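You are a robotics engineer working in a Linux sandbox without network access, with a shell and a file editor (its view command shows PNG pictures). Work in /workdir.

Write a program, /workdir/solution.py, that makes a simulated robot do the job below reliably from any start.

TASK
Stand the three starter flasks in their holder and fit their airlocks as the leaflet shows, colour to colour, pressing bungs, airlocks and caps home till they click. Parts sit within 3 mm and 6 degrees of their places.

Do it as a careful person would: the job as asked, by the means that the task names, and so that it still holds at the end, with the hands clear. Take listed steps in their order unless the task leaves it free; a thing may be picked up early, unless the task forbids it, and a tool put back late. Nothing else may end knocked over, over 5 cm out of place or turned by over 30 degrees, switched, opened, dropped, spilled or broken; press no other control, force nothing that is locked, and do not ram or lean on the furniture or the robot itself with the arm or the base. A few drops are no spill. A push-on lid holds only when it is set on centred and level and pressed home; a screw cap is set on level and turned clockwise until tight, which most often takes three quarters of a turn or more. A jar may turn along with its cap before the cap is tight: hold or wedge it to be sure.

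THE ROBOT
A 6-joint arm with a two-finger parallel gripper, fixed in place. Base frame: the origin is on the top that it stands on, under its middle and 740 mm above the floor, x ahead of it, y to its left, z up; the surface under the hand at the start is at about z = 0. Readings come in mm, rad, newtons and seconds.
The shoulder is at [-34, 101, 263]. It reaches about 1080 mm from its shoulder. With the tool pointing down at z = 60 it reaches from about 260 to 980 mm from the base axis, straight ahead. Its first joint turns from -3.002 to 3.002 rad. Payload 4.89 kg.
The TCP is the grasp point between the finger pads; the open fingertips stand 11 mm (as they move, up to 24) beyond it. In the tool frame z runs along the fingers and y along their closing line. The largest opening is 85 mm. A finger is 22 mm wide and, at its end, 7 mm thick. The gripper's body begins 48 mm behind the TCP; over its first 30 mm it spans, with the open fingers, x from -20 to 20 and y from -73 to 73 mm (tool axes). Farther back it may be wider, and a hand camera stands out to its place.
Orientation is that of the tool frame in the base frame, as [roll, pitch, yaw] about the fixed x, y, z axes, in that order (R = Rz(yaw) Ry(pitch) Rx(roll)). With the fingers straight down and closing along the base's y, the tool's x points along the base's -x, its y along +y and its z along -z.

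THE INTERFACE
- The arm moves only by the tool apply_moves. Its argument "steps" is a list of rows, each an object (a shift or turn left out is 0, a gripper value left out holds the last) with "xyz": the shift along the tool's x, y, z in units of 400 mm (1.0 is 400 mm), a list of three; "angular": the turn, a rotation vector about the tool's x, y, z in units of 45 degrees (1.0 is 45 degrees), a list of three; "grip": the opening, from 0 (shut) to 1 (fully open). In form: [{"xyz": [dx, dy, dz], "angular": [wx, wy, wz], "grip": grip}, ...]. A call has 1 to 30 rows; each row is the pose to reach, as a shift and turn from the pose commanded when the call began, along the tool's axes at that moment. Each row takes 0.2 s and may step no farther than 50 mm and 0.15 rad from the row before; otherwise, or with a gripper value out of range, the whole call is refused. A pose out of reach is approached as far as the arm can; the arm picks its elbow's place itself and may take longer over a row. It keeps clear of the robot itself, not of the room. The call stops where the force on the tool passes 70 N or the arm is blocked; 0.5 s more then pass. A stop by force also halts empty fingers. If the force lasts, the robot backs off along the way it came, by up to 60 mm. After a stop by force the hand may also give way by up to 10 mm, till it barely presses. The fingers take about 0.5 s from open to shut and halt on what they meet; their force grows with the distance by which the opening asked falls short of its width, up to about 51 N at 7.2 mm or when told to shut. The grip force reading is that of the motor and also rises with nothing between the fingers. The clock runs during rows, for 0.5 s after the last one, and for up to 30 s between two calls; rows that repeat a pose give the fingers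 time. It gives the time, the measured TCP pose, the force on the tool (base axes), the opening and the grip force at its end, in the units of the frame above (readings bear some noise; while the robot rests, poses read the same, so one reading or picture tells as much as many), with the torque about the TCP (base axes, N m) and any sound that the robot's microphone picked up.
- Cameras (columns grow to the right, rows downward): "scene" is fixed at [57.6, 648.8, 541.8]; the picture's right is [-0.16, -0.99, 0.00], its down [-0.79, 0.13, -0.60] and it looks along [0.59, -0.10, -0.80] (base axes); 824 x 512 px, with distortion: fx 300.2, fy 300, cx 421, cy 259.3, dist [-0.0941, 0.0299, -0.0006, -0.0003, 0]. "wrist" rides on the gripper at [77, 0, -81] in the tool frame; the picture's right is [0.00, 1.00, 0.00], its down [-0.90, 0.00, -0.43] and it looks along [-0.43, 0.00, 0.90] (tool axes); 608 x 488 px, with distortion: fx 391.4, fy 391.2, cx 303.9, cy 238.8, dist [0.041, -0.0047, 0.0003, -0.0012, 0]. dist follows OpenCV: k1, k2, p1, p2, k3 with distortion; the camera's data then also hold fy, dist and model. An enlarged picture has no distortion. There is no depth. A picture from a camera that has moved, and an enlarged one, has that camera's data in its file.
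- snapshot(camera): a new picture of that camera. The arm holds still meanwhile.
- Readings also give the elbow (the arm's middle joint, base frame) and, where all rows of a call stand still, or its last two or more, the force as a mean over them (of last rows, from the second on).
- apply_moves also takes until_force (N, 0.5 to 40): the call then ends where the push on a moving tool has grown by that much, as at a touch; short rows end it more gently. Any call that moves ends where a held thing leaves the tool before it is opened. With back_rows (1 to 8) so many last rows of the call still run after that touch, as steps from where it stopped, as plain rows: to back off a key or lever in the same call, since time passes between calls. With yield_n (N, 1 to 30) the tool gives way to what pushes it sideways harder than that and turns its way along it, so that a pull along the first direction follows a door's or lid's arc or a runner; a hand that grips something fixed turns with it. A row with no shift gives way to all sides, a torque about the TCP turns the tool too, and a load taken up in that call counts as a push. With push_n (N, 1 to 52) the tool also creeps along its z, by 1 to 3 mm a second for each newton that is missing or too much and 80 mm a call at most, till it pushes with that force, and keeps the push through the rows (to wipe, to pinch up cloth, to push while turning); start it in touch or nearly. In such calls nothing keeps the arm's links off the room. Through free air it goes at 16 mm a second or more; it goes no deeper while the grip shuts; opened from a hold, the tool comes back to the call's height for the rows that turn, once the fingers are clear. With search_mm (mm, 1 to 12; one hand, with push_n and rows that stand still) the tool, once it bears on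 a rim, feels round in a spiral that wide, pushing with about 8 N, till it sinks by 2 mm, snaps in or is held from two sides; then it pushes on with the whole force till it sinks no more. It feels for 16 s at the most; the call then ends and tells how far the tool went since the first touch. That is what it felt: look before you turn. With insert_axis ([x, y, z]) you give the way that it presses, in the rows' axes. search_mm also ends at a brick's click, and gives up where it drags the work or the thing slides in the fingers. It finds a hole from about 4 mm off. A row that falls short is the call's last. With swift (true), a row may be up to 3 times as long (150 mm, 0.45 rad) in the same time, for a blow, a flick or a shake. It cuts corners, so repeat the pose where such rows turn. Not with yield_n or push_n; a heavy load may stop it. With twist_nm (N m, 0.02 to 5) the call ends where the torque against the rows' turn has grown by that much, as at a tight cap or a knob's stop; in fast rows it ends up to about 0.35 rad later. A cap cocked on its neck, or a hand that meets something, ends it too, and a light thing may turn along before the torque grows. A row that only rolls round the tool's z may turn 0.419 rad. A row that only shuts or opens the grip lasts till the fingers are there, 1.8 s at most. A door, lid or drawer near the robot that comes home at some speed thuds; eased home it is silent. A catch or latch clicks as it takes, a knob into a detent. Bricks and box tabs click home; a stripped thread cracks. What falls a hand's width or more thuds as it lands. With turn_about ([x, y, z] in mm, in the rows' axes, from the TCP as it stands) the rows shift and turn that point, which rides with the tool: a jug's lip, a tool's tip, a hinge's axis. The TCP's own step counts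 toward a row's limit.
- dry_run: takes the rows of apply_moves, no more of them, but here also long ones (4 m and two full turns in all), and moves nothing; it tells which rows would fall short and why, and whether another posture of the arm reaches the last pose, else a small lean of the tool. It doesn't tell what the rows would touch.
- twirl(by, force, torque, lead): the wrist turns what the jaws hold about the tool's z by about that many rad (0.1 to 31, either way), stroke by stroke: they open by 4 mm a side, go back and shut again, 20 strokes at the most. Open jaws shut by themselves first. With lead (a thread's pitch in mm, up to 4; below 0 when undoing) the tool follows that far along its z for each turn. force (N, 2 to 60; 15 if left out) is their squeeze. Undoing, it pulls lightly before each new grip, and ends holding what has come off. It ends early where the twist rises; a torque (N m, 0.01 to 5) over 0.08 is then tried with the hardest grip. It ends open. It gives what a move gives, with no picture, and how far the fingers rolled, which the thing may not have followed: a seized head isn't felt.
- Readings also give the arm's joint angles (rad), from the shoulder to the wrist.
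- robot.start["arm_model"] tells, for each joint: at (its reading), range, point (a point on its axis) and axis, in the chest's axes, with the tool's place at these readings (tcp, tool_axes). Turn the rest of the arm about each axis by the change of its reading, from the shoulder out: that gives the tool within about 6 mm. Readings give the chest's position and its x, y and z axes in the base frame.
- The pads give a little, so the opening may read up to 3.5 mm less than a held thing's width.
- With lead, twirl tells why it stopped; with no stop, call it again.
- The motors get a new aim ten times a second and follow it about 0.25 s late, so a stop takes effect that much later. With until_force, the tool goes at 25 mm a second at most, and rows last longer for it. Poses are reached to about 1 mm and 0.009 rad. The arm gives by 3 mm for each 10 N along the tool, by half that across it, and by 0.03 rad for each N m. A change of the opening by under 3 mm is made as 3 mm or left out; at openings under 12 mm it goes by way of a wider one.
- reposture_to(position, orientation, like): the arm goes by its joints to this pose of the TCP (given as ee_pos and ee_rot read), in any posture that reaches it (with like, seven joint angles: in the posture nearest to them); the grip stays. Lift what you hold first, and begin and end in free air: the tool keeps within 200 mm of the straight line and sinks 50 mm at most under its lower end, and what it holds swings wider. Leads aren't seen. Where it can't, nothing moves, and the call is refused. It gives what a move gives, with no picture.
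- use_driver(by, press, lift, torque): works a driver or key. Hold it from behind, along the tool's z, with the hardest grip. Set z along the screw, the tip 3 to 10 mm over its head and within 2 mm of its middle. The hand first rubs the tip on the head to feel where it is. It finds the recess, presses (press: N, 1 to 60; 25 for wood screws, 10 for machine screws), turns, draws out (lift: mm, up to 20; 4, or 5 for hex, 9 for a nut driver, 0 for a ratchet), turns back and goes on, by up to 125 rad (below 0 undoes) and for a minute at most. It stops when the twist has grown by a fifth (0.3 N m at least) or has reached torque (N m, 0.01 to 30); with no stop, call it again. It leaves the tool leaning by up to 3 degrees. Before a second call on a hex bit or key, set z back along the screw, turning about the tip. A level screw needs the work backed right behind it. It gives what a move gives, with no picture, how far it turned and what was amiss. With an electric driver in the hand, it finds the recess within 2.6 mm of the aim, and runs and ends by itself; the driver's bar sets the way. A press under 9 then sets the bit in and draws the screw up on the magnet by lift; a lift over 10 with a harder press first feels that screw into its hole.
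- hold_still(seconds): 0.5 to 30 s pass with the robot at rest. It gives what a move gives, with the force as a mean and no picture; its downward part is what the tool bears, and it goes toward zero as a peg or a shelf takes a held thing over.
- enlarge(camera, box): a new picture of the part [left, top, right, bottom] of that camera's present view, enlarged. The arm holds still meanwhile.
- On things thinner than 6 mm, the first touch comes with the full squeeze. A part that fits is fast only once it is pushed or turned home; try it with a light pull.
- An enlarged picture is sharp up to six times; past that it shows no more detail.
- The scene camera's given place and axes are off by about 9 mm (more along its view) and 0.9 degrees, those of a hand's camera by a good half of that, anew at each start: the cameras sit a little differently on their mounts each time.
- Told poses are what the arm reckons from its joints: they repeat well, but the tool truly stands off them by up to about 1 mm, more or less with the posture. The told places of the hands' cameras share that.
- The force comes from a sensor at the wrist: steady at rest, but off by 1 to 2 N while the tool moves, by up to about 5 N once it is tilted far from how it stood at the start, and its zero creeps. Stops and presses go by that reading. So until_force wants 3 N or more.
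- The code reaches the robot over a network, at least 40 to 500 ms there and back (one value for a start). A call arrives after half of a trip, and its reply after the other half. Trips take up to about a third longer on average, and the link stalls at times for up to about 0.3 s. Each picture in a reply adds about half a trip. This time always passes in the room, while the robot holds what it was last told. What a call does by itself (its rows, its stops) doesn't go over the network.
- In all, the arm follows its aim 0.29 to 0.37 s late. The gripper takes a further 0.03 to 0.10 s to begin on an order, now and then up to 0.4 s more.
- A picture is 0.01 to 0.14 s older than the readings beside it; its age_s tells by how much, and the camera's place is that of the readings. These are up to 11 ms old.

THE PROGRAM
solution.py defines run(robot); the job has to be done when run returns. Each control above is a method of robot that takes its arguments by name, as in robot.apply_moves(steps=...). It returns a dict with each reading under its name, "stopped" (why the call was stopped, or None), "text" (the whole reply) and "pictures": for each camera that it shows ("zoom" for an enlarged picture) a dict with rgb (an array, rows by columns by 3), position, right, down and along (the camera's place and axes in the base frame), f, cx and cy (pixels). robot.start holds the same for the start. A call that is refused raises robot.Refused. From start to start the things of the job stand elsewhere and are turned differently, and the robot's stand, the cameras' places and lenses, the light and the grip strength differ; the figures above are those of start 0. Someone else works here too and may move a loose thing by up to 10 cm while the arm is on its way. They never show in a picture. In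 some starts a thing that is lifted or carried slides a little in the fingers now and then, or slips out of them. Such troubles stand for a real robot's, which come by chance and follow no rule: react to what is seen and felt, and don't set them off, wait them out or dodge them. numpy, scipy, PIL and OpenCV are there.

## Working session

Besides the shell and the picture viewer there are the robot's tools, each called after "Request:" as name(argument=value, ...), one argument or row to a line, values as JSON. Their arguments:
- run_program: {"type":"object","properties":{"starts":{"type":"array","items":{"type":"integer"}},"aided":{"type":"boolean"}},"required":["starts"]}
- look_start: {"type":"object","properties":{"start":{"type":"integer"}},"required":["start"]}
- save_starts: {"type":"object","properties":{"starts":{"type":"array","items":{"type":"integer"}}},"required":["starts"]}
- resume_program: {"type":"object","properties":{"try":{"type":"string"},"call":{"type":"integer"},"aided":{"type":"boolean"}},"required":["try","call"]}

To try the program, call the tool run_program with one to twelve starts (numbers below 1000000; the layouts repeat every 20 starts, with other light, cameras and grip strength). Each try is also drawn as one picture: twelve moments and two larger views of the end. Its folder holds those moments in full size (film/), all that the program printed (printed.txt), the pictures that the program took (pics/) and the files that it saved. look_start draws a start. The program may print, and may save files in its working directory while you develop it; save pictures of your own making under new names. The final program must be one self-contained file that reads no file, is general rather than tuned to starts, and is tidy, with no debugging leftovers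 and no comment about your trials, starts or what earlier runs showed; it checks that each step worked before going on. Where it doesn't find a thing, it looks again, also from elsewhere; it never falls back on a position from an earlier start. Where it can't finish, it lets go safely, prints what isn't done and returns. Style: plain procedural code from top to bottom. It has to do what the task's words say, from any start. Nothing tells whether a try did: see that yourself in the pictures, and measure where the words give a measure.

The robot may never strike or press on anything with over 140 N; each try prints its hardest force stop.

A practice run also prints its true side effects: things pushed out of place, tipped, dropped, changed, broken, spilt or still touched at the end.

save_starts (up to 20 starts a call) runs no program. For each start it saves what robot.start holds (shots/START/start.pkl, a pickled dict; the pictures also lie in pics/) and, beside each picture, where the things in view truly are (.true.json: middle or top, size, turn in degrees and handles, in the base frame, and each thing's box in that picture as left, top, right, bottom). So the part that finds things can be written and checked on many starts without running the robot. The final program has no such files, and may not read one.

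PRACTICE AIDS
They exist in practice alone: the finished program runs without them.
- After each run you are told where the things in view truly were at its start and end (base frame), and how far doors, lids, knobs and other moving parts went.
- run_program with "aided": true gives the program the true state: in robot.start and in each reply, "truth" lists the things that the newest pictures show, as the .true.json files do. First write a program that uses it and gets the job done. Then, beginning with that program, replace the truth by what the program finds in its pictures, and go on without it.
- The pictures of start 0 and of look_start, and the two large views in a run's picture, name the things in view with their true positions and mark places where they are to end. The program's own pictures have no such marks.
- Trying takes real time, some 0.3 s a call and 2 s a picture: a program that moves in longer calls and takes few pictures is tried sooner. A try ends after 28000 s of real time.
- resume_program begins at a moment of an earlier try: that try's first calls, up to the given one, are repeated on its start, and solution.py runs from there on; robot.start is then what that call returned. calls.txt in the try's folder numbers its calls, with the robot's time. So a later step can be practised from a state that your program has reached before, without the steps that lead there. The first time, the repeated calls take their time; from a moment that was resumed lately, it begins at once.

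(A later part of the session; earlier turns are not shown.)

Request:
run_program(
  starts=[114,54,85,95,38,120,121,123,127,128,131,133],
  aided=true,
)

```text
start 114: the program ran to its end; ended at 514 s after 322 calls; force stops 0; side effects: none; picture: runs/066_start114/film.png
truly, at the start (base frame, mm): red taped flask middle [280.0, 293.0, 70.0], turned -144.0 degrees; white airlock bell middle [39.0, 632.0, 21.0], turned -114.0 degrees; yellow taped flask middle [10.0, 472.0, 70.0], turned 58.0 degrees; white airlock bell middle [17.0, 562.0, 21.0], turned -154.0 degrees; blue taped flask middle [126.0, 236.0, 70.0], turned 70.0 degrees; white airlock bell middle [279.0, 775.0, 21.0], turned -34.0 degrees; red bung middle [75.0, 934.0, 16.0], turned -167.0 degrees; red banded airlock middle [164.0, 646.0, 25.0], turned -125.0 degrees; red dust cap middle [111.0, 787.0, 6.0], turned 4.0 degrees; yellow bung middle [191.0, 808.0, 16.0], turned -64.0 degrees; yellow banded airlock middle [324.0, 659.0, 17.0], turned 38.0 degrees; yellow dust cap middle [-148.0, 853.0, 6.0], turned 8.0 degrees; blue bung middle [163.0, 914.0, 16.0], turned -62.0 degrees; blue banded airlock middle [32.0, 766.0, 17.0], turned -172.0 degrees; blue dust cap middle [375.0, 812.0, 6.0], turned -44.0 degrees; airlock leaflet middle [-179.0, 493.0, 133.0], turned 95.0 degrees
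truly, at the end (base frame, mm): red taped flask middle [144.0, 432.0, 76.0], turned -116.0 degrees; white airlock bell middle [135.0, 546.0, 188.0], turned -121.0 degrees; yellow taped flask middle [141.0, 543.0, 78.0], turned 59.0 degrees; white airlock bell middle [144.0, 432.0, 185.0], turned -164.0 degrees; blue taped flask middle [143.0, 648.0, 76.0], turned 146.0 degrees; white airlock bell middle [143.0, 649.0, 185.0], turned -24.0 degrees; red bung middle [144.0, 432.0, 142.0], turned 105.0 degrees; red banded airlock middle [144.0, 432.0, 177.0], turned -80.0 degrees; red dust cap middle [144.0, 432.0, 221.0], turned -13.0 degrees; yellow bung middle [137.0, 547.0, 144.0], turned -62.0 degrees; yellow banded airlock middle [135.0, 549.0, 179.0], turned -13.0 degrees; yellow dust cap middle [133.0, 551.0, 223.0], turned -14.0 degrees; blue bung middle [143.0, 648.0, 142.0], turned -9.0 degrees; blue banded airlock middle [143.0, 648.0, 177.0], turned -36.0 degrees; blue dust cap middle [143.0, 648.0, 221.0], turned -36.0 degrees
yellow flask: the fingers did not take it
END red tilt 0 [6.0, 146.0] centre in holder [ 0.4 -0.9 76. ] est [-0.6 -2.1 76.3]
END yellow tilt 4 [5.0, 152.0] centre in holder [ 3.3  2.2 78. ] est [ 2.9  1.5 78.2]
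END blue tilt 0 [6.0, 146.0] centre in holder [ 0.4  0.2 76. ] est [-0.5 -1.2 75.9]
cpu 61
All three flasks stand in the holder with their airlocks fitted.

start 54: the program ran to its end; ended at 494 s after 303 calls; force stops 0; side effects: none; picture: runs/066_start54/film.png
truly, at the start (base frame, mm): red taped flask middle [280.0, 293.0, 70.0], turned -144.0 degrees; white airlock bell middle [39.0, 632.0, 21.0], turned -114.0 degrees; yellow taped flask middle [10.0, 472.0, 70.0], turned 58.0 degrees; white airlock bell middle [17.0, 562.0, 21.0], turned -154.0 degrees; blue taped flask middle [126.0, 236.0, 70.0], turned 70.0 degrees; white airlock bell middle [279.0, 775.0, 21.0], turned -34.0 degrees; red bung middle [75.0, 934.0, 16.0], turned -167.0 degrees; red banded airlock middle [164.0, 646.0, 25.0], turned -125.0 degrees; red dust cap middle [111.0, 787.0, 6.0], turned 4.0 degrees; yellow bung middle [191.0, 808.0, 16.0], turned -64.0 degrees; yellow banded airlock middle [324.0, 659.0, 17.0], turned 38.0 degrees; yellow dust cap middle [-148.0, 853.0, 6.0], turned 8.0 degrees; blue bung middle [163.0, 914.0, 16.0], turned -62.0 degrees; blue banded airlock middle [32.0, 766.0, 17.0], turned -172.0 degrees; blue dust cap middle [375.0, 812.0, 6.0], turned -44.0 degrees; airlock leaflet middle [-179.0, 493.0, 133.0], turned 95.0 degrees
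truly, at the end (base frame, mm): red taped flask middle [145.0, 431.0, 76.0], turned -117.0 degrees; white airlock bell middle [134.0, 553.0, 187.0], turned -120.0 degrees; yellow taped flask middle [141.0, 544.0, 78.0], turned 59.0 degrees; white airlock bell middle [145.0, 430.0, 185.0], turned -172.0 degrees; blue taped flask middle [143.0, 648.0, 76.0], turned 146.0 degrees; white airlock bell middle [144.0, 648.0, 185.0], turned -31.0 degrees; red bung middle [145.0, 431.0, 142.0], turned -84.0 degrees; red banded airlock middle [145.0, 431.0, 177.0], turned -104.0 degrees; red dust cap middle [145.0, 431.0, 221.0], turned -13.0 degrees; yellow bung middle [138.0, 548.0, 144.0], turned -63.0 degrees; yellow banded airlock middle [137.0, 550.0, 179.0], turned -13.0 degrees; yellow dust cap middle [135.0, 552.0, 223.0], turned -14.0 degrees; blue bung middle [143.0, 648.0, 142.0], turned -9.0 degrees; blue banded airlock middle [143.0, 648.0, 177.0], turned -42.0 degrees; blue dust cap middle [143.0, 648.0, 221.0], turned -36.0 degrees
END red tilt 0 [6.0, 146.0] centre in holder [-0.7 -1.  76. ] est [-1.3 -1.7 76.4]
END yellow tilt 4 [4.0, 152.0] centre in holder [ 4.2  3.  78. ] est [ 4.   1.1 78.4]
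END blue tilt 0 [6.0, 146.0] centre in holder [ 0.2  1.1 76. ] est [ 0.1 -0.4 75.9]
cpu 54
All three flasks stand in the holder with their airlocks fitted.

start 85: the program ran to its end; ended at 484 s after 290 calls; force stops 0; side effects: none; picture: runs/066_start85/film.png
truly, at the start (base frame, mm): red taped flask middle [297.0, 402.0, 70.0], turned -56.0 degrees; white airlock bell middle [-8.0, 566.0, 21.0], turned -46.0 degrees; yellow taped flask middle [118.0, 262.0, 70.0], turned -157.0 degrees; white airlock bell middle [65.0, 748.0, 21.0], turned 70.0 degrees; blue taped flask middle [-8.0, 421.0, 70.0], turned 117.0 degrees; white airlock bell middle [302.0, 834.0, 21.0], turned -63.0 degrees; red bung middle [29.0, 681.0, 16.0], turned -51.0 degrees; red banded airlock middle [-194.0, 830.0, 17.0], turned 83.0 degrees; red dust cap middle [82.0, 860.0, 6.0], turned 173.0 degrees; yellow bung middle [186.0, 769.0, 16.0], turned 157.0 degrees; yellow banded airlock middle [-87.0, 781.0, 17.0], turned -169.0 degrees; yellow dust cap middle [-49.0, 683.0, 6.0], turned 126.0 degrees; blue bung middle [223.0, 917.0, 16.0], turned 133.0 degrees; blue banded airlock middle [123.0, 881.0, 17.0], turned -139.0 degrees; blue dust cap middle [276.0, 711.0, 6.0], turned 80.0 degrees; airlock leaflet middle [-195.0, 521.0, 133.0], turned 90.0 degrees
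truly, at the end (base frame, mm): red taped flask middle [145.0, 433.0, 76.0], turned -44.0 degrees; white airlock bell middle [144.0, 435.0, 185.0], turned -90.0 degrees; yellow taped flask middle [142.0, 544.0, 78.0], turned 127.0 degrees; white airlock bell middle [137.0, 551.0, 187.0], turned 51.0 degrees; blue taped flask middle [142.0, 648.0, 76.0], turned 123.0 degrees; white airlock bell middle [143.0, 649.0, 185.0], turned -55.0 degrees; red bung middle [145.0, 433.0, 142.0], turned -72.0 degrees; red banded airlock middle [145.0, 433.0, 177.0], turned 45.0 degrees; red dust cap middle [145.0, 433.0, 221.0], turned -179.0 degrees; yellow bung middle [139.0, 549.0, 144.0], turned 157.0 degrees; yellow banded airlock middle [138.0, 551.0, 179.0], turned -12.0 degrees; yellow dust cap middle [136.0, 554.0, 223.0], turned 126.0 degrees; blue bung middle [142.0, 648.0, 142.0], turned 75.0 degrees; blue banded airlock middle [142.0, 648.0, 177.0], turned -3.0 degrees; blue dust cap middle [142.0, 648.0, 221.0], turned 83.0 degrees
END red tilt 0 [6.0, 146.0] centre in holder [ 0.6 -1.8 76. ] est [ 2.  -1.6 75.7]
END yellow tilt 4 [5.0, 152.0] centre in holder [ 3.6  1.3 78. ] est [ 5.3  0.2 78.3]
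END blue tilt 0 [6.0, 146.0] centre in holder [-0.4  1.5 76. ] est [ 1.4  0.9 75.6]
cpu 41
All three flasks stand in the holder with their airlocks fitted.

start 95: the program ran to its end; ended at 563 s after 314 calls; force stops 0; side effects: none; picture: runs/066_start95/film.png
truly, at the start (base frame, mm): red taped flask middle [447.0, 385.0, 70.0], turned -64.0 degrees; white airlock bell middle [138.0, 962.0, 21.0], turned 99.0 degrees; yellow taped flask middle [118.0, 437.0, 70.0], turned 105.0 degrees; white airlock bell middle [333.0, 545.0, 21.0], turned -144.0 degrees; blue taped flask middle [267.0, 169.0, 70.0], turned 116.0 degrees; white airlock bell middle [105.0, 707.0, 21.0], turned -54.0 degrees; red bung middle [185.0, 845.0, 16.0], turned -90.0 degrees; red banded airlock middle [-33.0, 869.0, 17.0], turned -174.0 degrees; red dust cap middle [109.0, 623.0, 6.0], turned -146.0 degrees; yellow bung middle [318.0, 917.0, 16.0], turned 63.0 degrees; yellow banded airlock middle [231.0, 630.0, 25.0], turned 110.0 degrees; yellow dust cap middle [164.0, 778.0, 6.0], turned -161.0 degrees; blue bung middle [124.0, 539.0, 16.0], turned 143.0 degrees; blue banded airlock middle [352.0, 779.0, 17.0], turned 113.0 degrees; blue dust cap middle [446.0, 836.0, 6.0], turned -22.0 degrees; airlock leaflet middle [-76.0, 520.0, 133.0], turned 86.0 degrees
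truly, at the end (base frame, mm): red taped flask middle [244.0, 431.0, 76.0], turned -48.0 degrees; white airlock bell middle [234.0, 552.0, 187.0], turned 15.0 degrees; yellow taped flask middle [242.0, 544.0, 78.0], turned 81.0 degrees; white airlock bell middle [243.0, 647.0, 185.0], turned -136.0 degrees; blue taped flask middle [243.0, 648.0, 76.0], turned -122.0 degrees; white airlock bell middle [244.0, 432.0, 185.0], turned -74.0 degrees; red bung middle [244.0, 431.0, 142.0], turned -116.0 degrees; red banded airlock middle [244.0, 431.0, 177.0], turned 35.0 degrees; red dust cap middle [244.0, 431.0, 221.0], turned 178.0 degrees; yellow bung middle [238.0, 548.0, 144.0], turned 100.0 degrees; yellow banded airlock middle [237.0, 550.0, 179.0], turned 0.0 degrees; yellow dust cap middle [235.0, 553.0, 223.0], turned -140.0 degrees; blue bung middle [243.0, 648.0, 142.0], turned 139.0 degrees; blue banded airlock middle [243.0, 648.0, 177.0], turned -3.0 degrees; blue dust cap middle [243.0, 648.0, 221.0], turned 30.0 degrees
END red tilt 0 [6.0, 146.0] centre in holder [-0.1 -0.8 76. ] est [-0.7  0.2 75.7]
END yellow tilt 4 [4.0, 153.0] centre in holder [ 4.9  1.4 78. ] est [ 3.5  1.9 78.3]
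END blue tilt 0 [6.0, 146.0] centre in holder [ 0.9  0.6 76. ] est [-0.3  0.8 75.7]
cpu 51
All three flasks stand in the holder with their airlocks fitted.

start 38: the program ran to its end; ended at 503 s after 291 calls; force stops 0; side effects: none; picture: runs/066_start38/film.png
truly, at the start (base frame, mm): red taped flask middle [298.0, 501.0, 70.0], turned -26.0 degrees; white airlock bell middle [148.0, 751.0, 21.0], turned -94.0 degrees; yellow taped flask middle [-9.0, 361.0, 70.0], turned 6.0 degrees; white airlock bell middle [184.0, 855.0, 21.0], turned -180.0 degrees; blue taped flask middle [134.0, 172.0, 70.0], turned 64.0 degrees; white airlock bell middle [-24.0, 537.0, 21.0], turned -44.0 degrees; red bung middle [46.0, 877.0, 16.0], turned -12.0 degrees; red banded airlock middle [-164.0, 730.0, 17.0], turned 119.0 degrees; red dust cap middle [273.0, 667.0, 6.0], turned 1.0 degrees; yellow bung middle [200.0, 797.0, 16.0], turned -7.0 degrees; yellow banded airlock middle [-35.0, 832.0, 55.0], turned 95.0 degrees; yellow dust cap middle [-11.0, 606.0, 6.0], turned -39.0 degrees; blue bung middle [19.0, 474.0, 16.0], turned 95.0 degrees; blue banded airlock middle [363.0, 725.0, 17.0], turned 17.0 degrees; blue dust cap middle [276.0, 823.0, 6.0], turned -136.0 degrees; airlock leaflet middle [-186.0, 449.0, 133.0], turned 88.0 degrees
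truly, at the end (base frame, mm): red taped flask middle [144.0, 381.0, 76.0], turned -21.0 degrees; white airlock bell middle [142.0, 597.0, 185.0], turned -106.0 degrees; yellow taped flask middle [141.0, 494.0, 78.0], turned -9.0 degrees; white airlock bell middle [137.0, 502.0, 187.0], turned 179.0 degrees; blue taped flask middle [143.0, 598.0, 76.0], turned 11.0 degrees; white airlock bell middle [144.0, 381.0, 185.0], turned -83.0 degrees; red bung middle [144.0, 381.0, 142.0], turned -35.0 degrees; red banded airlock middle [144.0, 381.0, 177.0], turned 162.0 degrees; red dust cap middle [144.0, 381.0, 221.0], turned 8.0 degrees; yellow bung middle [138.0, 498.0, 144.0], turned -6.0 degrees; yellow banded airlock middle [137.0, 500.0, 179.0], turned 74.0 degrees; yellow dust cap middle [134.0, 502.0, 223.0], turned -46.0 degrees; blue bung middle [143.0, 598.0, 142.0], turned 89.0 degrees; blue banded airlock middle [143.0, 598.0, 177.0], turned 30.0 degrees; blue dust cap middle [143.0, 598.0, 221.0], turned -136.0 degrees
END red tilt 0 [6.0, 146.0] centre in holder [-0.6 -1.6 76. ] est [-0.7 -1.  76. ]
END yellow tilt 4 [4.0, 153.0] centre in holder [ 4.4  1.6 78. ] est [ 3.5  1.4 79. ]
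END blue tilt 0 [6.0, 146.0] centre in holder [ 0.4 -0.3 76. ] est [ 0.7 -0.  76.2]
cpu 40
All three flasks stand in the holder with their airlocks fitted.

start 120: the program ran to its end; ended at 527 s after 300 calls; force stops 0; side effects: none; picture: runs/066_start120/film.png
truly, at the start (base frame, mm): red taped flask middle [358.0, 443.0, 70.0], turned -66.0 degrees; white airlock bell middle [355.0, 734.0, 21.0], turned -94.0 degrees; yellow taped flask middle [48.0, 234.0, 70.0], turned -85.0 degrees; white airlock bell middle [190.0, 725.0, 21.0], turned 113.0 degrees; blue taped flask middle [355.0, 239.0, 70.0], turned -109.0 degrees; white airlock bell middle [253.0, 834.0, 21.0], turned 175.0 degrees; red bung middle [307.0, 884.0, 16.0], turned -151.0 degrees; red banded airlock middle [29.0, 585.0, 17.0], turned -156.0 degrees; red dust cap middle [117.0, 710.0, 6.0], turned 88.0 degrees; yellow bung middle [126.0, 875.0, 16.0], turned -176.0 degrees; yellow banded airlock middle [68.0, 433.0, 17.0], turned -171.0 degrees; yellow dust cap middle [182.0, 780.0, 6.0], turned -75.0 degrees; blue bung middle [91.0, 615.0, 16.0], turned -131.0 degrees; blue banded airlock middle [197.0, 611.0, 25.0], turned -57.0 degrees; blue dust cap middle [193.0, 851.0, 6.0], turned 75.0 degrees
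truly, at the end (base frame, mm): red taped flask middle [194.0, 381.0, 76.0], turned -61.0 degrees; white airlock bell middle [188.0, 501.0, 187.0], turned -91.0 degrees; yellow taped flask middle [192.0, 494.0, 78.0], turned -31.0 degrees; white airlock bell middle [194.0, 599.0, 185.0], turned 111.0 degrees; blue taped flask middle [193.0, 598.0, 76.0], turned -58.0 degrees; white airlock bell middle [194.0, 381.0, 185.0], turned 149.0 degrees; red bung middle [194.0, 381.0, 142.0], turned -61.0 degrees; red banded airlock middle [194.0, 381.0, 177.0], turned 30.0 degrees; red dust cap middle [194.0, 381.0, 221.0], turned 64.0 degrees; yellow bung middle [189.0, 498.0, 144.0], turned 167.0 degrees; yellow banded airlock middle [188.0, 501.0, 179.0], turned -27.0 degrees; yellow dust cap middle [186.0, 503.0, 223.0], turned -104.0 degrees; blue bung middle [193.0, 598.0, 142.0], turned -142.0 degrees; blue banded airlock middle [193.0, 598.0, 177.0], turned -45.0 degrees; blue dust cap middle [193.0, 598.0, 221.0], turned 68.0 degrees
END red tilt 0 [6.0, 146.0] centre in holder [-0.9  0.1 76. ] est [-0.9 -1.  76.1]
END yellow tilt 4 [4.0, 153.0] centre in holder [ 4.1  2.  78. ] est [ 3.8  1.2 78.2]
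END blue tilt 0 [6.0, 146.0] centre in holder [ 0.1  0.9 76. ] est [ 0.1  0.1 75.9]
cpu 50
All three flasks stand in the holder with their airlocks fitted.

start 121: the program ran to its end; ended at 478 s after 293 calls; force stops 0; side effects: none; picture: runs/066_start121/film.png
truly, at the start (base frame, mm): red taped flask middle [1093.0, -148.0, 70.0], turned -129.0 degrees; white airlock bell middle [798.0, -151.0, 21.0], turned -102.0 degrees; yellow taped flask middle [945.0, -374.0, 70.0], turned -95.0 degrees; white airlock bell middle [573.0, -144.0, 21.0], turned -166.0 degrees; blue taped flask middle [771.0, -21.0, 70.0], turned 78.0 degrees; white airlock bell middle [709.0, -391.0, 21.0], turned 94.0 degrees; red bung middle [398.0, -164.0, 16.0], turned -30.0 degrees; red banded airlock middle [497.0, -213.0, 17.0], turned 162.0 degrees; red dust cap middle [397.0, -265.0, 6.0], turned 17.0 degrees; yellow bung middle [648.0, -366.0, 16.0], turned -7.0 degrees; yellow banded airlock middle [805.0, -349.0, 22.0], turned -48.0 degrees; yellow dust cap middle [654.0, -120.0, 6.0], turned 107.0 degrees; blue bung middle [547.0, -526.0, 16.0], turned -122.0 degrees; blue banded airlock middle [521.0, -318.0, 17.0], turned 95.0 degrees; blue dust cap middle [407.0, -347.0, 6.0], turned 23.0 degrees; grain hopper middle [215.0, -322.0, 50.0], turned -90.0 degrees
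truly, at the end (base frame, mm): red taped flask middle [867.0, -257.0, 76.0], turned -86.0 degrees; white airlock bell middle [652.0, -258.0, 185.0], turned -125.0 degrees; yellow taped flask middle [757.0, -259.0, 78.0], turned 36.0 degrees; white airlock bell middle [751.0, -264.0, 187.0], turned -172.0 degrees; blue taped flask middle [652.0, -257.0, 76.0], turned 59.0 degrees; white airlock bell middle [867.0, -257.0, 185.0], turned 116.0 degrees; red bung middle [867.0, -257.0, 142.0], turned -2.0 degrees; red banded airlock middle [867.0, -257.0, 177.0], turned 107.0 degrees; red dust cap middle [867.0, -257.0, 221.0], turned 47.0 degrees; yellow bung middle [753.0, -263.0, 144.0], turned 7.0 degrees; yellow banded airlock middle [751.0, -265.0, 179.0], turned 97.0 degrees; yellow dust cap middle [749.0, -267.0, 223.0], turned 101.0 degrees; blue bung middle [652.0, -257.0, 142.0], turned -109.0 degrees; blue banded airlock middle [652.0, -257.0, 177.0], turned 136.0 degrees; blue dust cap middle [652.0, -257.0, 221.0], turned 45.0 degrees
END red tilt 0 [6.0, 146.0] centre in holder [ 0.2 -0.4 76. ] est [ 1.1 -0.3 75. ]
END yellow tilt 4 [5.0, 152.0] centre in holder [ 2.2  1.7 78. ] est [ 3.1  1.1 77.3]
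END blue tilt 0 [6.0, 146.0] centre in holder [-0.8 -0.2 76. ] est [ 0.3 -0.2 74.8]
cpu 47
All three flasks stand in the holder with their airlocks fitted.

start 123: the program ran to its end; ended at 494 s after 292 calls; force stops 0; side effects: none; picture: runs/066_start123/film.png
truly, at the start (base frame, mm): red taped flask middle [322.0, 475.0, 70.0], turned -90.0 degrees; white airlock bell middle [324.0, 753.0, 21.0], turned 43.0 degrees; yellow taped flask middle [42.0, 406.0, 70.0], turned 128.0 degrees; white airlock bell middle [95.0, 698.0, 21.0], turned 109.0 degrees; blue taped flask middle [75.0, 220.0, 70.0], turned -52.0 degrees; white airlock bell middle [342.0, 707.0, 21.0], turned -31.0 degrees; red bung middle [134.0, 807.0, 16.0], turned -111.0 degrees; red banded airlock middle [-160.0, 856.0, 17.0], turned 125.0 degrees; red dust cap middle [84.0, 532.0, 6.0], turned 19.0 degrees; yellow bung middle [237.0, 810.0, 16.0], turned 20.0 degrees; yellow banded airlock middle [-12.0, 569.0, 17.0], turned 172.0 degrees; yellow dust cap middle [368.0, 625.0, 6.0], turned 26.0 degrees; blue bung middle [149.0, 720.0, 16.0], turned -104.0 degrees; blue banded airlock middle [193.0, 609.0, 25.0], turned -94.0 degrees; blue dust cap middle [110.0, 879.0, 6.0], turned 166.0 degrees; airlock leaflet middle [-141.0, 490.0, 133.0], turned 90.0 degrees
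truly, at the end (base frame, mm): red taped flask middle [194.0, 382.0, 76.0], turned -89.0 degrees; white airlock bell middle [193.0, 599.0, 185.0], turned 43.0 degrees; yellow taped flask middle [191.0, 493.0, 78.0], turned 126.0 degrees; blue taped flask middle [194.0, 598.0, 76.0], turned -104.0 degrees; white airlock bell middle [184.0, 498.0, 187.0], turned -27.0 degrees; red bung middle [194.0, 382.0, 142.0], turned -135.0 degrees; red banded airlock middle [194.0, 382.0, 177.0], turned 37.0 degrees; red dust cap middle [194.0, 382.0, 221.0], turned -12.0 degrees; yellow bung middle [187.0, 497.0, 144.0], turned 12.0 degrees; yellow banded airlock middle [185.0, 499.0, 179.0], turned -35.0 degrees; yellow dust cap middle [183.0, 501.0, 223.0], turned 40.0 degrees; blue bung middle [194.0, 598.0, 142.0], turned -117.0 degrees; blue banded airlock middle [194.0, 598.0, 177.0], turned 35.0 degrees; blue dust cap middle [194.0, 598.0, 221.0], turned 152.0 degrees
END red tilt 0 [6.0, 146.0] centre in holder [ 0.9 -0.7 76. ] est [-0.3 -1.4 75.7]
END yellow tilt 4 [5.0, 152.0] centre in holder [ 3.9  2.6 78. ] est [ 3.   1.6 78.1]
END blue tilt 0 [6.0, 146.0] centre in holder [ 0.9 -0.1 76. ] est [-0.  -0.7 75.7]
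cpu 50
All three flasks stand in the holder with their airlocks fitted.

start 127: the program ran to its end; ended at 486 s after 282 calls; force stops 0; side effects: none; picture: runs/066_start127/film.png
truly, at the start (base frame, mm): red taped flask middle [281.0, 426.0, 70.0], turned 117.0 degrees; white airlock bell middle [317.0, 689.0, 21.0], turned -64.0 degrees; yellow taped flask middle [107.0, 292.0, 70.0], turned 91.0 degrees; white airlock bell middle [211.0, 817.0, 21.0], turned -80.0 degrees; blue taped flask middle [-5.0, 458.0, 70.0], turned 36.0 degrees; white airlock bell middle [-199.0, 721.0, 21.0], turned 72.0 degrees; red bung middle [230.0, 573.0, 17.0], turned -34.0 degrees; red banded airlock middle [292.0, 773.0, 17.0], turned 173.0 degrees; red dust cap middle [-3.0, 696.0, 6.0], turned 165.0 degrees; yellow bung middle [25.0, 980.0, 16.0], turned -142.0 degrees; yellow banded airlock middle [-118.0, 904.0, 17.0], turned 152.0 degrees; yellow dust cap middle [109.0, 761.0, 6.0], turned -109.0 degrees; blue bung middle [95.0, 886.0, 16.0], turned 71.0 degrees; blue banded airlock middle [18.0, 599.0, 17.0], turned -93.0 degrees; blue dust cap middle [116.0, 964.0, 6.0], turned -55.0 degrees
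truly, at the end (base frame, mm): red taped flask middle [142.0, 432.0, 76.0], turned 129.0 degrees; white airlock bell middle [143.0, 646.0, 185.0], turned -53.0 degrees; yellow taped flask middle [141.0, 543.0, 78.0], turned 14.0 degrees; white airlock bell middle [142.0, 431.0, 185.0], turned -82.0 degrees; blue taped flask middle [143.0, 647.0, 76.0], turned 31.0 degrees; white airlock bell middle [133.0, 548.0, 187.0], turned 65.0 degrees; red bung middle [142.0, 432.0, 142.0], turned -4.0 degrees; red banded airlock middle [142.0, 432.0, 177.0], turned -35.0 degrees; red dust cap middle [142.0, 432.0, 221.0], turned 142.0 degrees; yellow bung middle [137.0, 547.0, 144.0], turned -80.0 degrees; yellow banded airlock middle [135.0, 549.0, 179.0], turned 16.0 degrees; yellow dust cap middle [133.0, 551.0, 223.0], turned -124.0 degrees; blue bung middle [143.0, 647.0, 142.0], turned 63.0 degrees; blue banded airlock middle [143.0, 647.0, 177.0], turned 164.0 degrees; blue dust cap middle [143.0, 647.0, 221.0], turned 20.0 degrees
END red tilt 0 [6.0, 146.0] centre in holder [ 0.2  1.5 76. ] est [-0.3  0.7 75.5]
END yellow tilt 4 [4.0, 153.0] centre in holder [ 3.2  2.5 78. ] est [ 3.   2.5 78.4]
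END blue tilt 0 [6.0, 146.0] centre in holder [-0.8  0.5 76. ] est [-0.5  0.4 75.7]
cpu 48
All three flasks stand in the holder with their airlocks fitted.

start 128: the program ran to its end; ended at 503 s after 309 calls; force stops 0; side effects: none; picture: runs/066_start128/film.png
truly, at the start (base frame, mm): red taped flask middle [380.0, 250.0, 70.0], turned 128.0 degrees; white airlock bell middle [459.0, 624.0, 21.0], turned -138.0 degrees; yellow taped flask middle [367.0, 503.0, 70.0], turned -70.0 degrees; white airlock bell middle [254.0, 796.0, 21.0], turned -71.0 degrees; blue taped flask middle [162.0, 291.0, 70.0], turned 110.0 degrees; white airlock bell middle [156.0, 526.0, 21.0], turned -86.0 degrees; red bung middle [140.0, 661.0, 16.0], turned 129.0 degrees; red banded airlock middle [-9.0, 883.0, 17.0], turned 166.0 degrees; red dust cap middle [62.0, 650.0, 6.0], turned 88.0 degrees; yellow bung middle [469.0, 899.0, 16.0], turned 46.0 degrees; yellow banded airlock middle [161.0, 779.0, 17.0], turned 161.0 degrees; yellow dust cap middle [413.0, 823.0, 6.0], turned -69.0 degrees; blue bung middle [83.0, 494.0, 16.0], turned -35.0 degrees; blue banded airlock middle [422.0, 728.0, 17.0], turned -93.0 degrees; blue dust cap middle [376.0, 642.0, 6.0], turned 82.0 degrees; airlock leaflet middle [-80.0, 572.0, 133.0], turned 89.0 degrees
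truly, at the end (base frame, mm): red taped flask middle [244.0, 431.0, 76.0], turned 155.0 degrees; white airlock bell middle [243.0, 648.0, 185.0], turned -117.0 degrees; yellow taped flask middle [241.0, 544.0, 78.0], turned -54.0 degrees; white airlock bell middle [235.0, 551.0, 187.0], turned -83.0 degrees; blue taped flask middle [243.0, 648.0, 76.0], turned 32.0 degrees; white airlock bell middle [243.0, 431.0, 185.0], turned -146.0 degrees; red bung middle [244.0, 431.0, 142.0], turned 99.0 degrees; red banded airlock middle [244.0, 431.0, 177.0], turned 41.0 degrees; red dust cap middle [244.0, 431.0, 221.0], turned 50.0 degrees; yellow bung middle [238.0, 547.0, 144.0], turned 120.0 degrees; yellow banded airlock middle [236.0, 550.0, 179.0], turned 5.0 degrees; yellow dust cap middle [234.0, 552.0, 223.0], turned -69.0 degrees; blue bung middle [243.0, 648.0, 142.0], turned -43.0 degrees; blue banded airlock middle [243.0, 648.0, 177.0], turned 7.0 degrees; blue dust cap middle [243.0, 648.0, 221.0], turned 90.0 degrees
yellow airlock: the fingers did not take it
END red tilt 0 [6.0, 146.0] centre in holder [-0.8 -0.5 76. ] est [-0.6 -1.  75.7]
END yellow tilt 4 [5.0, 152.0] centre in holder [ 4.2  2.5 78. ] est [ 3.7  1.3 78.4]
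END blue tilt 0 [6.0, 146.0] centre in holder [ 0.2  0.5 76. ] est [-0.3 -0.1 75.6]
cpu 45
All three flasks stand in the holder with their airlocks fitted.

start 131: the program ran to its end; ended at 590 s after 317 calls; force stops 0; side effects: none; picture: runs/066_start131/film.png
truly, at the start (base frame, mm): red taped flask middle [346.0, 290.0, 70.0], turned 133.0 degrees; white airlock bell middle [424.0, 857.0, 21.0], turned -48.0 degrees; yellow taped flask middle [209.0, 281.0, 70.0], turned -107.0 degrees; white airlock bell middle [358.0, 523.0, 21.0], turned 24.0 degrees; blue taped flask middle [91.0, 414.0, 70.0], turned -64.0 degrees; white airlock bell middle [147.0, 758.0, 21.0], turned 144.0 degrees; red bung middle [275.0, 769.0, 16.0], turned 56.0 degrees; red banded airlock middle [299.0, 847.0, 17.0], turned 89.0 degrees; red dust cap middle [491.0, 767.0, 6.0], turned -154.0 degrees; yellow bung middle [128.0, 697.0, 16.0], turned -120.0 degrees; yellow banded airlock middle [242.0, 538.0, 26.0], turned -23.0 degrees; yellow dust cap middle [194.0, 846.0, 6.0], turned -81.0 degrees; blue bung middle [263.0, 942.0, 16.0], turned 147.0 degrees; blue banded airlock middle [167.0, 626.0, 24.0], turned 104.0 degrees; blue dust cap middle [407.0, 655.0, 6.0], turned -141.0 degrees; airlock leaflet middle [-86.0, 542.0, 133.0], turned 88.0 degrees
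truly, at the end (base frame, mm): red taped flask middle [244.0, 431.0, 76.0], turned 153.0 degrees; white airlock bell middle [235.0, 553.0, 187.0], turned 0.0 degrees; yellow taped flask middle [242.0, 544.0, 79.0], turned -165.0 degrees; white airlock bell middle [243.0, 648.0, 185.0], turned 47.0 degrees; blue taped flask middle [243.0, 648.0, 76.0], turned -124.0 degrees; white airlock bell middle [245.0, 432.0, 185.0], turned 146.0 degrees; red bung middle [244.0, 431.0, 142.0], turned 41.0 degrees; red banded airlock middle [244.0, 431.0, 177.0], turned 31.0 degrees; red dust cap middle [244.0, 431.0, 221.0], turned -154.0 degrees; yellow bung middle [240.0, 549.0, 144.0], turned -135.0 degrees; yellow banded airlock middle [238.0, 551.0, 179.0], turned -153.0 degrees; yellow dust cap middle [237.0, 554.0, 223.0], turned -66.0 degrees; blue bung middle [243.0, 648.0, 142.0], turned 55.0 degrees; blue banded airlock middle [243.0, 648.0, 177.0], turned 23.0 degrees; blue dust cap middle [243.0, 648.0, 221.0], turned -134.0 degrees
END red tilt 0 [6.0, 146.0] centre in holder [-1.1 -1.5 76. ] est [-0.7 -0.3 75.9]
END yellow tilt 5 [5.0, 152.0] centre in holder [ 3.9  0.5 79. ] est [ 4.2  1.  78.8]
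END blue tilt 0 [6.0, 146.0] centre in holder [-0.1 -0.5 76. ] est [-0.1  1.  75.8]
cpu 53
All three flasks stand in the holder with their airlocks fitted.

start 133: the program ran to its end; ended at 485 s after 295 calls; force stops 0; side effects: none; picture: runs/066_start133/film.png
truly, at the start (base frame, mm): red taped flask middle [454.0, -373.0, 70.0], turned 126.0 degrees; white airlock bell middle [853.0, -164.0, 21.0], turned 16.0 degrees; yellow taped flask middle [347.0, -58.0, 70.0], turned 53.0 degrees; white airlock bell middle [583.0, -59.0, 21.0], turned -167.0 degrees; blue taped flask middle [249.0, -245.0, 70.0], turned -23.0 degrees; white airlock bell middle [861.0, -274.0, 21.0], turned 100.0 degrees; red bung middle [680.0, -389.0, 16.0], turned 139.0 degrees; red banded airlock middle [658.0, -45.0, 17.0], turned -41.0 degrees; red dust cap middle [663.0, -299.0, 6.0], turned -72.0 degrees; yellow bung middle [824.0, -409.0, 16.0], turned 103.0 degrees; yellow banded airlock middle [691.0, -133.0, 17.0], turned 74.0 degrees; yellow dust cap middle [779.0, -340.0, 6.0], turned 35.0 degrees; blue bung middle [728.0, -211.0, 16.0], turned -170.0 degrees; blue banded airlock middle [806.0, -90.0, 17.0], turned 172.0 degrees; blue dust cap middle [841.0, 59.0, 6.0], turned -59.0 degrees; airlock leaflet middle [487.0, 129.0, 133.0], turned -4.0 degrees
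truly, at the end (base frame, mm): red taped flask middle [383.0, -194.0, 76.0], turned 129.0 degrees; white airlock bell middle [502.0, -186.0, 187.0], turned -2.0 degrees; yellow taped flask middle [494.0, -192.0, 78.0], turned 126.0 degrees; white airlock bell middle [383.0, -194.0, 185.0], turned 52.0 degrees; blue taped flask middle [598.0, -192.0, 76.0], turned -58.0 degrees; white airlock bell middle [599.0, -192.0, 185.0], turned 85.0 degrees; red bung middle [383.0, -194.0, 142.0], turned -173.0 degrees; red banded airlock middle [383.0, -194.0, 177.0], turned -134.0 degrees; red dust cap middle [383.0, -194.0, 221.0], turned -65.0 degrees; yellow bung middle [498.0, -189.0, 144.0], turned 103.0 degrees; yellow banded airlock middle [500.0, -187.0, 179.0], turned -102.0 degrees; yellow dust cap middle [503.0, -185.0, 223.0], turned 35.0 degrees; blue bung middle [598.0, -192.0, 142.0], turned -178.0 degrees; blue banded airlock middle [598.0, -192.0, 177.0], turned -136.0 degrees; blue dust cap middle [598.0, -192.0, 221.0], turned -36.0 degrees
END red tilt 0 [6.0, 146.0] centre in holder [ 0.6 -2.3 76. ] est [ 0.8 -1.7 75.2]
END yellow tilt 4 [5.0, 152.0] centre in holder [ 3.6  0.1 78. ] est [ 3.8  0.2 78. ]
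END blue tilt 0 [6.0, 146.0] centre in holder [-0.4  0.3 76. ] est [-0.   0.  75.8]
cpu 47
All three flasks stand in the holder with their airlocks fitted.
```

View /workdir/runs/066_start114/film.png

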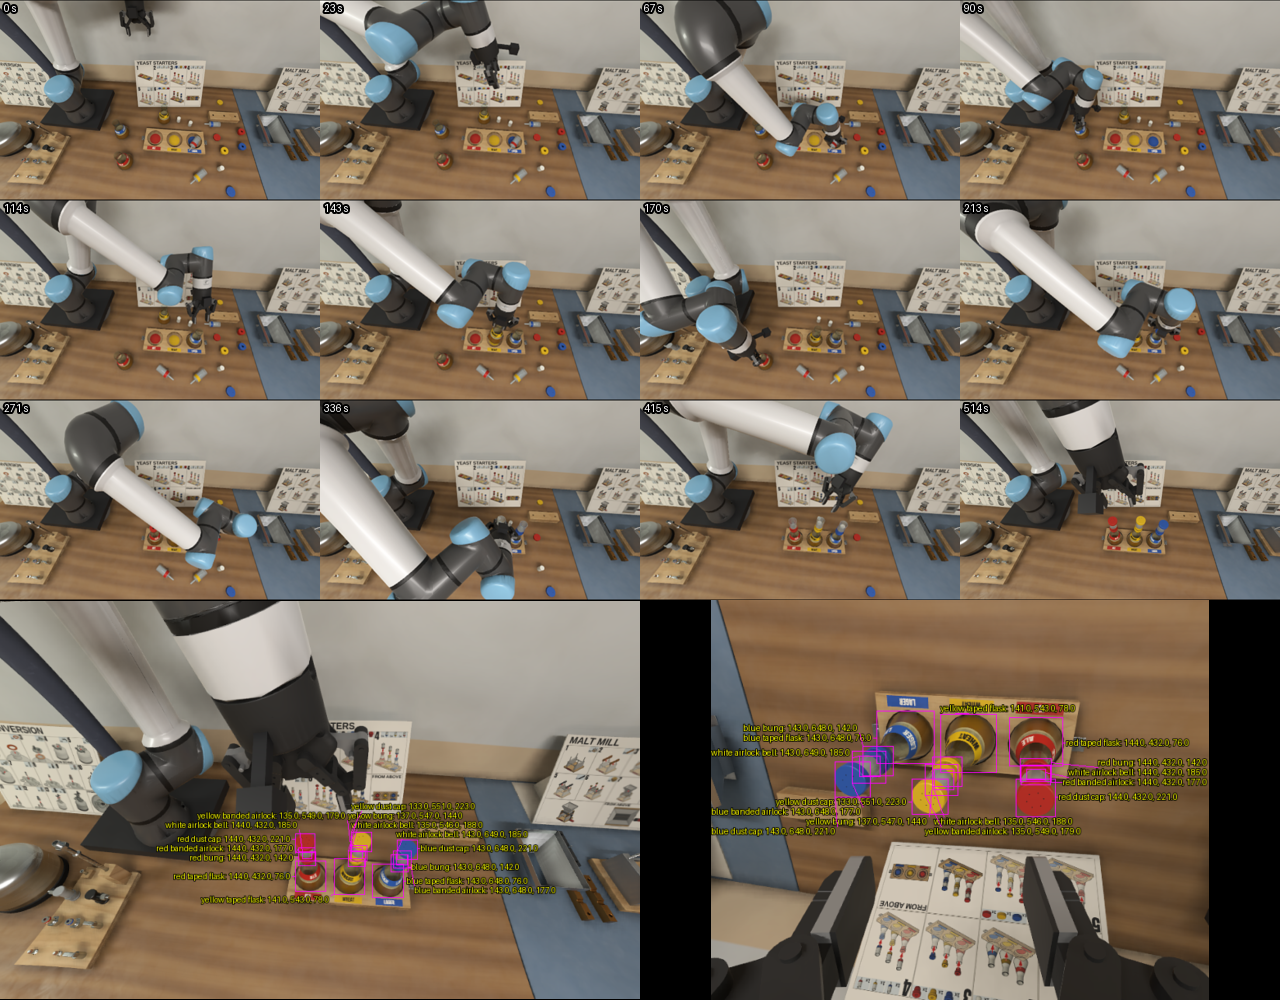

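```bash
cd /workdir; ls -lt tmp/x*.py | head -50; grep -h LEANT runs/066_*/full.txt; grep -v '^    ' runs/066_start114/full.txt | head -30; grep -B6 -A8 RECOVER runs/066_start128/full.txt | cut -c1-220
```

```text
-rw-r--r-- 1 agent agent  384 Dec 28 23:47 tmp/x_text.py
-rw-r--r-- 1 agent agent 1680 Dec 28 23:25 tmp/x_drop.py
-rw-r--r-- 1 agent agent  168 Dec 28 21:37 tmp/x_yellow.py
-rw-r--r-- 1 agent agent 1609 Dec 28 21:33 tmp/x_nudge.py
-rw-r--r-- 1 agent agent 1871 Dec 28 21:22 tmp/x_tuck.py
-rw-r--r-- 1 agent agent 1990 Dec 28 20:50 tmp/x_scan2.py
-rw-r--r-- 1 agent agent  215 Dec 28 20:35 tmp/x_flasks.py
-rw-r--r-- 1 agent agent 1635 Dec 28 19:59 tmp/x_scan.py
-rw-r--r-- 1 agent agent 1760 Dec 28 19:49 tmp/x_press2.py
-rw-r--r-- 1 agent agent 1687 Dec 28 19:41 tmp/x_press.py
-rw-r--r-- 1 agent agent 1319 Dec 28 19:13 tmp/x_probe.py
-rw-r--r-- 1 agent agent  474 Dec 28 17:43 tmp/x_h33.py
survey [143.2 539.6  -0. ] [ 4.1 -3.5 -3.4] [ 0.3  0.3 -0.3] ['leaflet', 'stand'] lost []
  plan yellow flask: lean -0 lowest 113 cost 0+6 open 53 away [-0. -0. 70.]
  plan red cap: lean -12 lowest 1.5 cost 3+2 open 59 away [10.3 10.3 68.5]
  plan bell: lean -24 lowest 33 cost 18+3 open 39.5 away [-7.4 27.5 63.9]
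  plan red airlock: lean -105 lowest 58 cost 25+27 open 51.5 away [  1.9 -23.5  65.9]
== aside red airlock red call 22 t 37.9 cpu 26
  plan red airlock: lean -105 lowest 58 cost 25+27 open 51.5 away [  1.9 -23.5  65.9]
  look 24: moved 0 [red airlock est [164.5 645.3  26. ] tilt 93.7 err [ 0.5 -0.7  1. ] true tilt 93 z [2.0, 49.0]]
  load 30: shift [0.1 0.2 0.8] turn [ 0.   0.2 -0.1] [red airlock est [323.7 498.2  62.7] tilt 89.7 err [-0.3  0.2 -0.3] true tilt 89 z [44.0, 82.0]]
  look 35: moved 99 [red airlock est [317.  502.5  17. ] tilt 90.0 err [-0.  -0.5 -0. ] true tilt 90 z [-6.0, 40.0]]
  done [red airlock est [317.  502.5  17. ] tilt 90.0 err [-0.  -0.5 -0. ] true tilt 90 z [-6.0, 40.0]]
  plan yellow flask: lean -0 lowest 113 cost 0+6 open 53 away [-0. -0. 70.]
  plan red cap: lean 12 lowest 1.5 cost 3+2 open 59 away [10.3 10.3 68.5]
  plan bell: lean 24 lowest 33 cost 18+3 open 39.5 away [-22.6  17.3  63.9]
  plan blue flask: lean 30 lowest 113 cost 8+7 open 53 away [-17.5  30.3  60.6]
== fit blue flask blue call 35 t 78.3 cpu 29
  plan blue flask: lean 30 lowest 113 cost 8+7 open 53 away [-17.5  30.3  60.6]
  look 37: moved 0 [blue flask est [125.6 236.6  70. ] tilt 0.0 err [-0.4  0.6  0. ] true tilt 0 z [0.0, 140.0]]
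  load 43: shift [-1.1 -0.1  0.2] turn [ 0.1 -0.1 -0. ] [blue flask est [144.9 648.3 122.3] tilt 0.4 err [-0.1  0.3  0.3] true tilt 0 z [52.0, 192.0]]
  settled 50 height 0.48
  done NO CLICK [blue flask est [142.8 647.5  76. ] tilt 0.1 err [-0.2 -0.5 -0. ] true tilt 0 z [6.0, 146.0]]
  plan yellow flask: lean -0 lowest 113 cost 0+6 open 53 away [-0. -0. 70.]
  plan red cap: lean 12 lowest 1.5 cost 3+2 open 59 away [10.3 10.3 68.5]
  plan bell: lean -24 lowest 33 cost 18+3 open 39.5 away [-7.4 27.5 63.9]
  plan yellow flask: lean -0 lowest 113 cost 0+6 open 53 away [-0. -0. 70.]
== fit yellow flask yellow call 54 t 114.0 cpu 32
  plan yellow flask: lean -0 lowest 113 cost 0+6 open 53 away [-0. -0. 70.]
  look 56: moved 0 [yellow flask est [  9.7 471.4  70. ] tilt 0.0 err [-0.3 -0.6  0. ] true tilt 0 z [0.0, 140.0]]
  RECOVER yellow flask 60 [  8.9 471.7 135.5] 53.6
  plan red cap: lean 12 lowest 1.5 cost 3+2 open 59 away [10.3 10.3 68.5]
    155 t259.6 n22  p [174.2 816.7  97.4] off [ 0.6 -0.1 -0.7] F [ 0.   0.2 -0.7] T [-0.03, 0.03, 0.02] w 51.5  
  look 156: moved 0 [yellow airlock est [161.1 779.4  17. ] tilt 90.0 err [ 0.1  0.4 -0. ] true tilt 90 z [0.0, 34.0]]
    157 t261.1 n2  p [171.  809.1  64.7] off [ 0.7  0.4 -0.2] F [-0.3  0.4 -0.7] T [-0.08, -0.04, 0.04] w 51.5  
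    158 t263.3 n2 {'until_force': 8} p [169.4 799.4  30.2] off [ 1.3  0.2 -0.5] F [-0.1  0.1 -0.8] T [-0.05, 0.0, 0.02] w 51.5  
    159 t264.7 n1  p [169.4 799.4  30.1] off [ 1.3  0.2 -0.6] F [-0.2  0.3 -0.7] T [-0.07, -0.01, 0.02] w 0.0  
    160 t266.1 n1  p [169.4 799.3  30. ] off [ 1.3  0.1 -0.7] F [-0.1  0.2 -0.6] T [-0.05, 0.0, 0.01] w 51.5  
  RECOVER yellow airlock 160 [169.4 799.3  30. ] 51.5
    161 t267.9 n5  p [173.9 816.7  98. ] off [ 1.  -0.1 -0.3] F [-0.4  0.3 -1.1] T [-0.1, -0.04, 0.01] w 51.5  
  SEARCH yellow airlock 161
    162 t269.9 n5  p [181.9 791.6 301.2] off [ 0.1  0.2 -0.3] F [-0.4 -0.2 -0.7] T [0.03, -0.03, 0.0] w 51.5  
    164 t272.2 n6  p [300.4 778.8 199.8] off [ 1.  -0.7 -0.3] F [-1.1 -1.2  0.8] T [0.11, -0.19, -0.11] w 51.5  
  plan yellow airlock: lean -90 lowest 38 cost 8+65 open 51.5 away [-20.7   9.9  66.1]
== fit yellow airlock yellow call 165 t 272.2 cpu 34
  plan yellow airlock: lean -90 lowest 38 cost 8+65 open 51.5 away [-20.7   9.9  66.1]
    167 t282.2 n31  p [170.5 863.4  96.2] off [ 0.7 -0.  -0.1] F [ 0.6  1.1 -0.2] T [-0.14, 0.04, -0.05] w 51.5  
```

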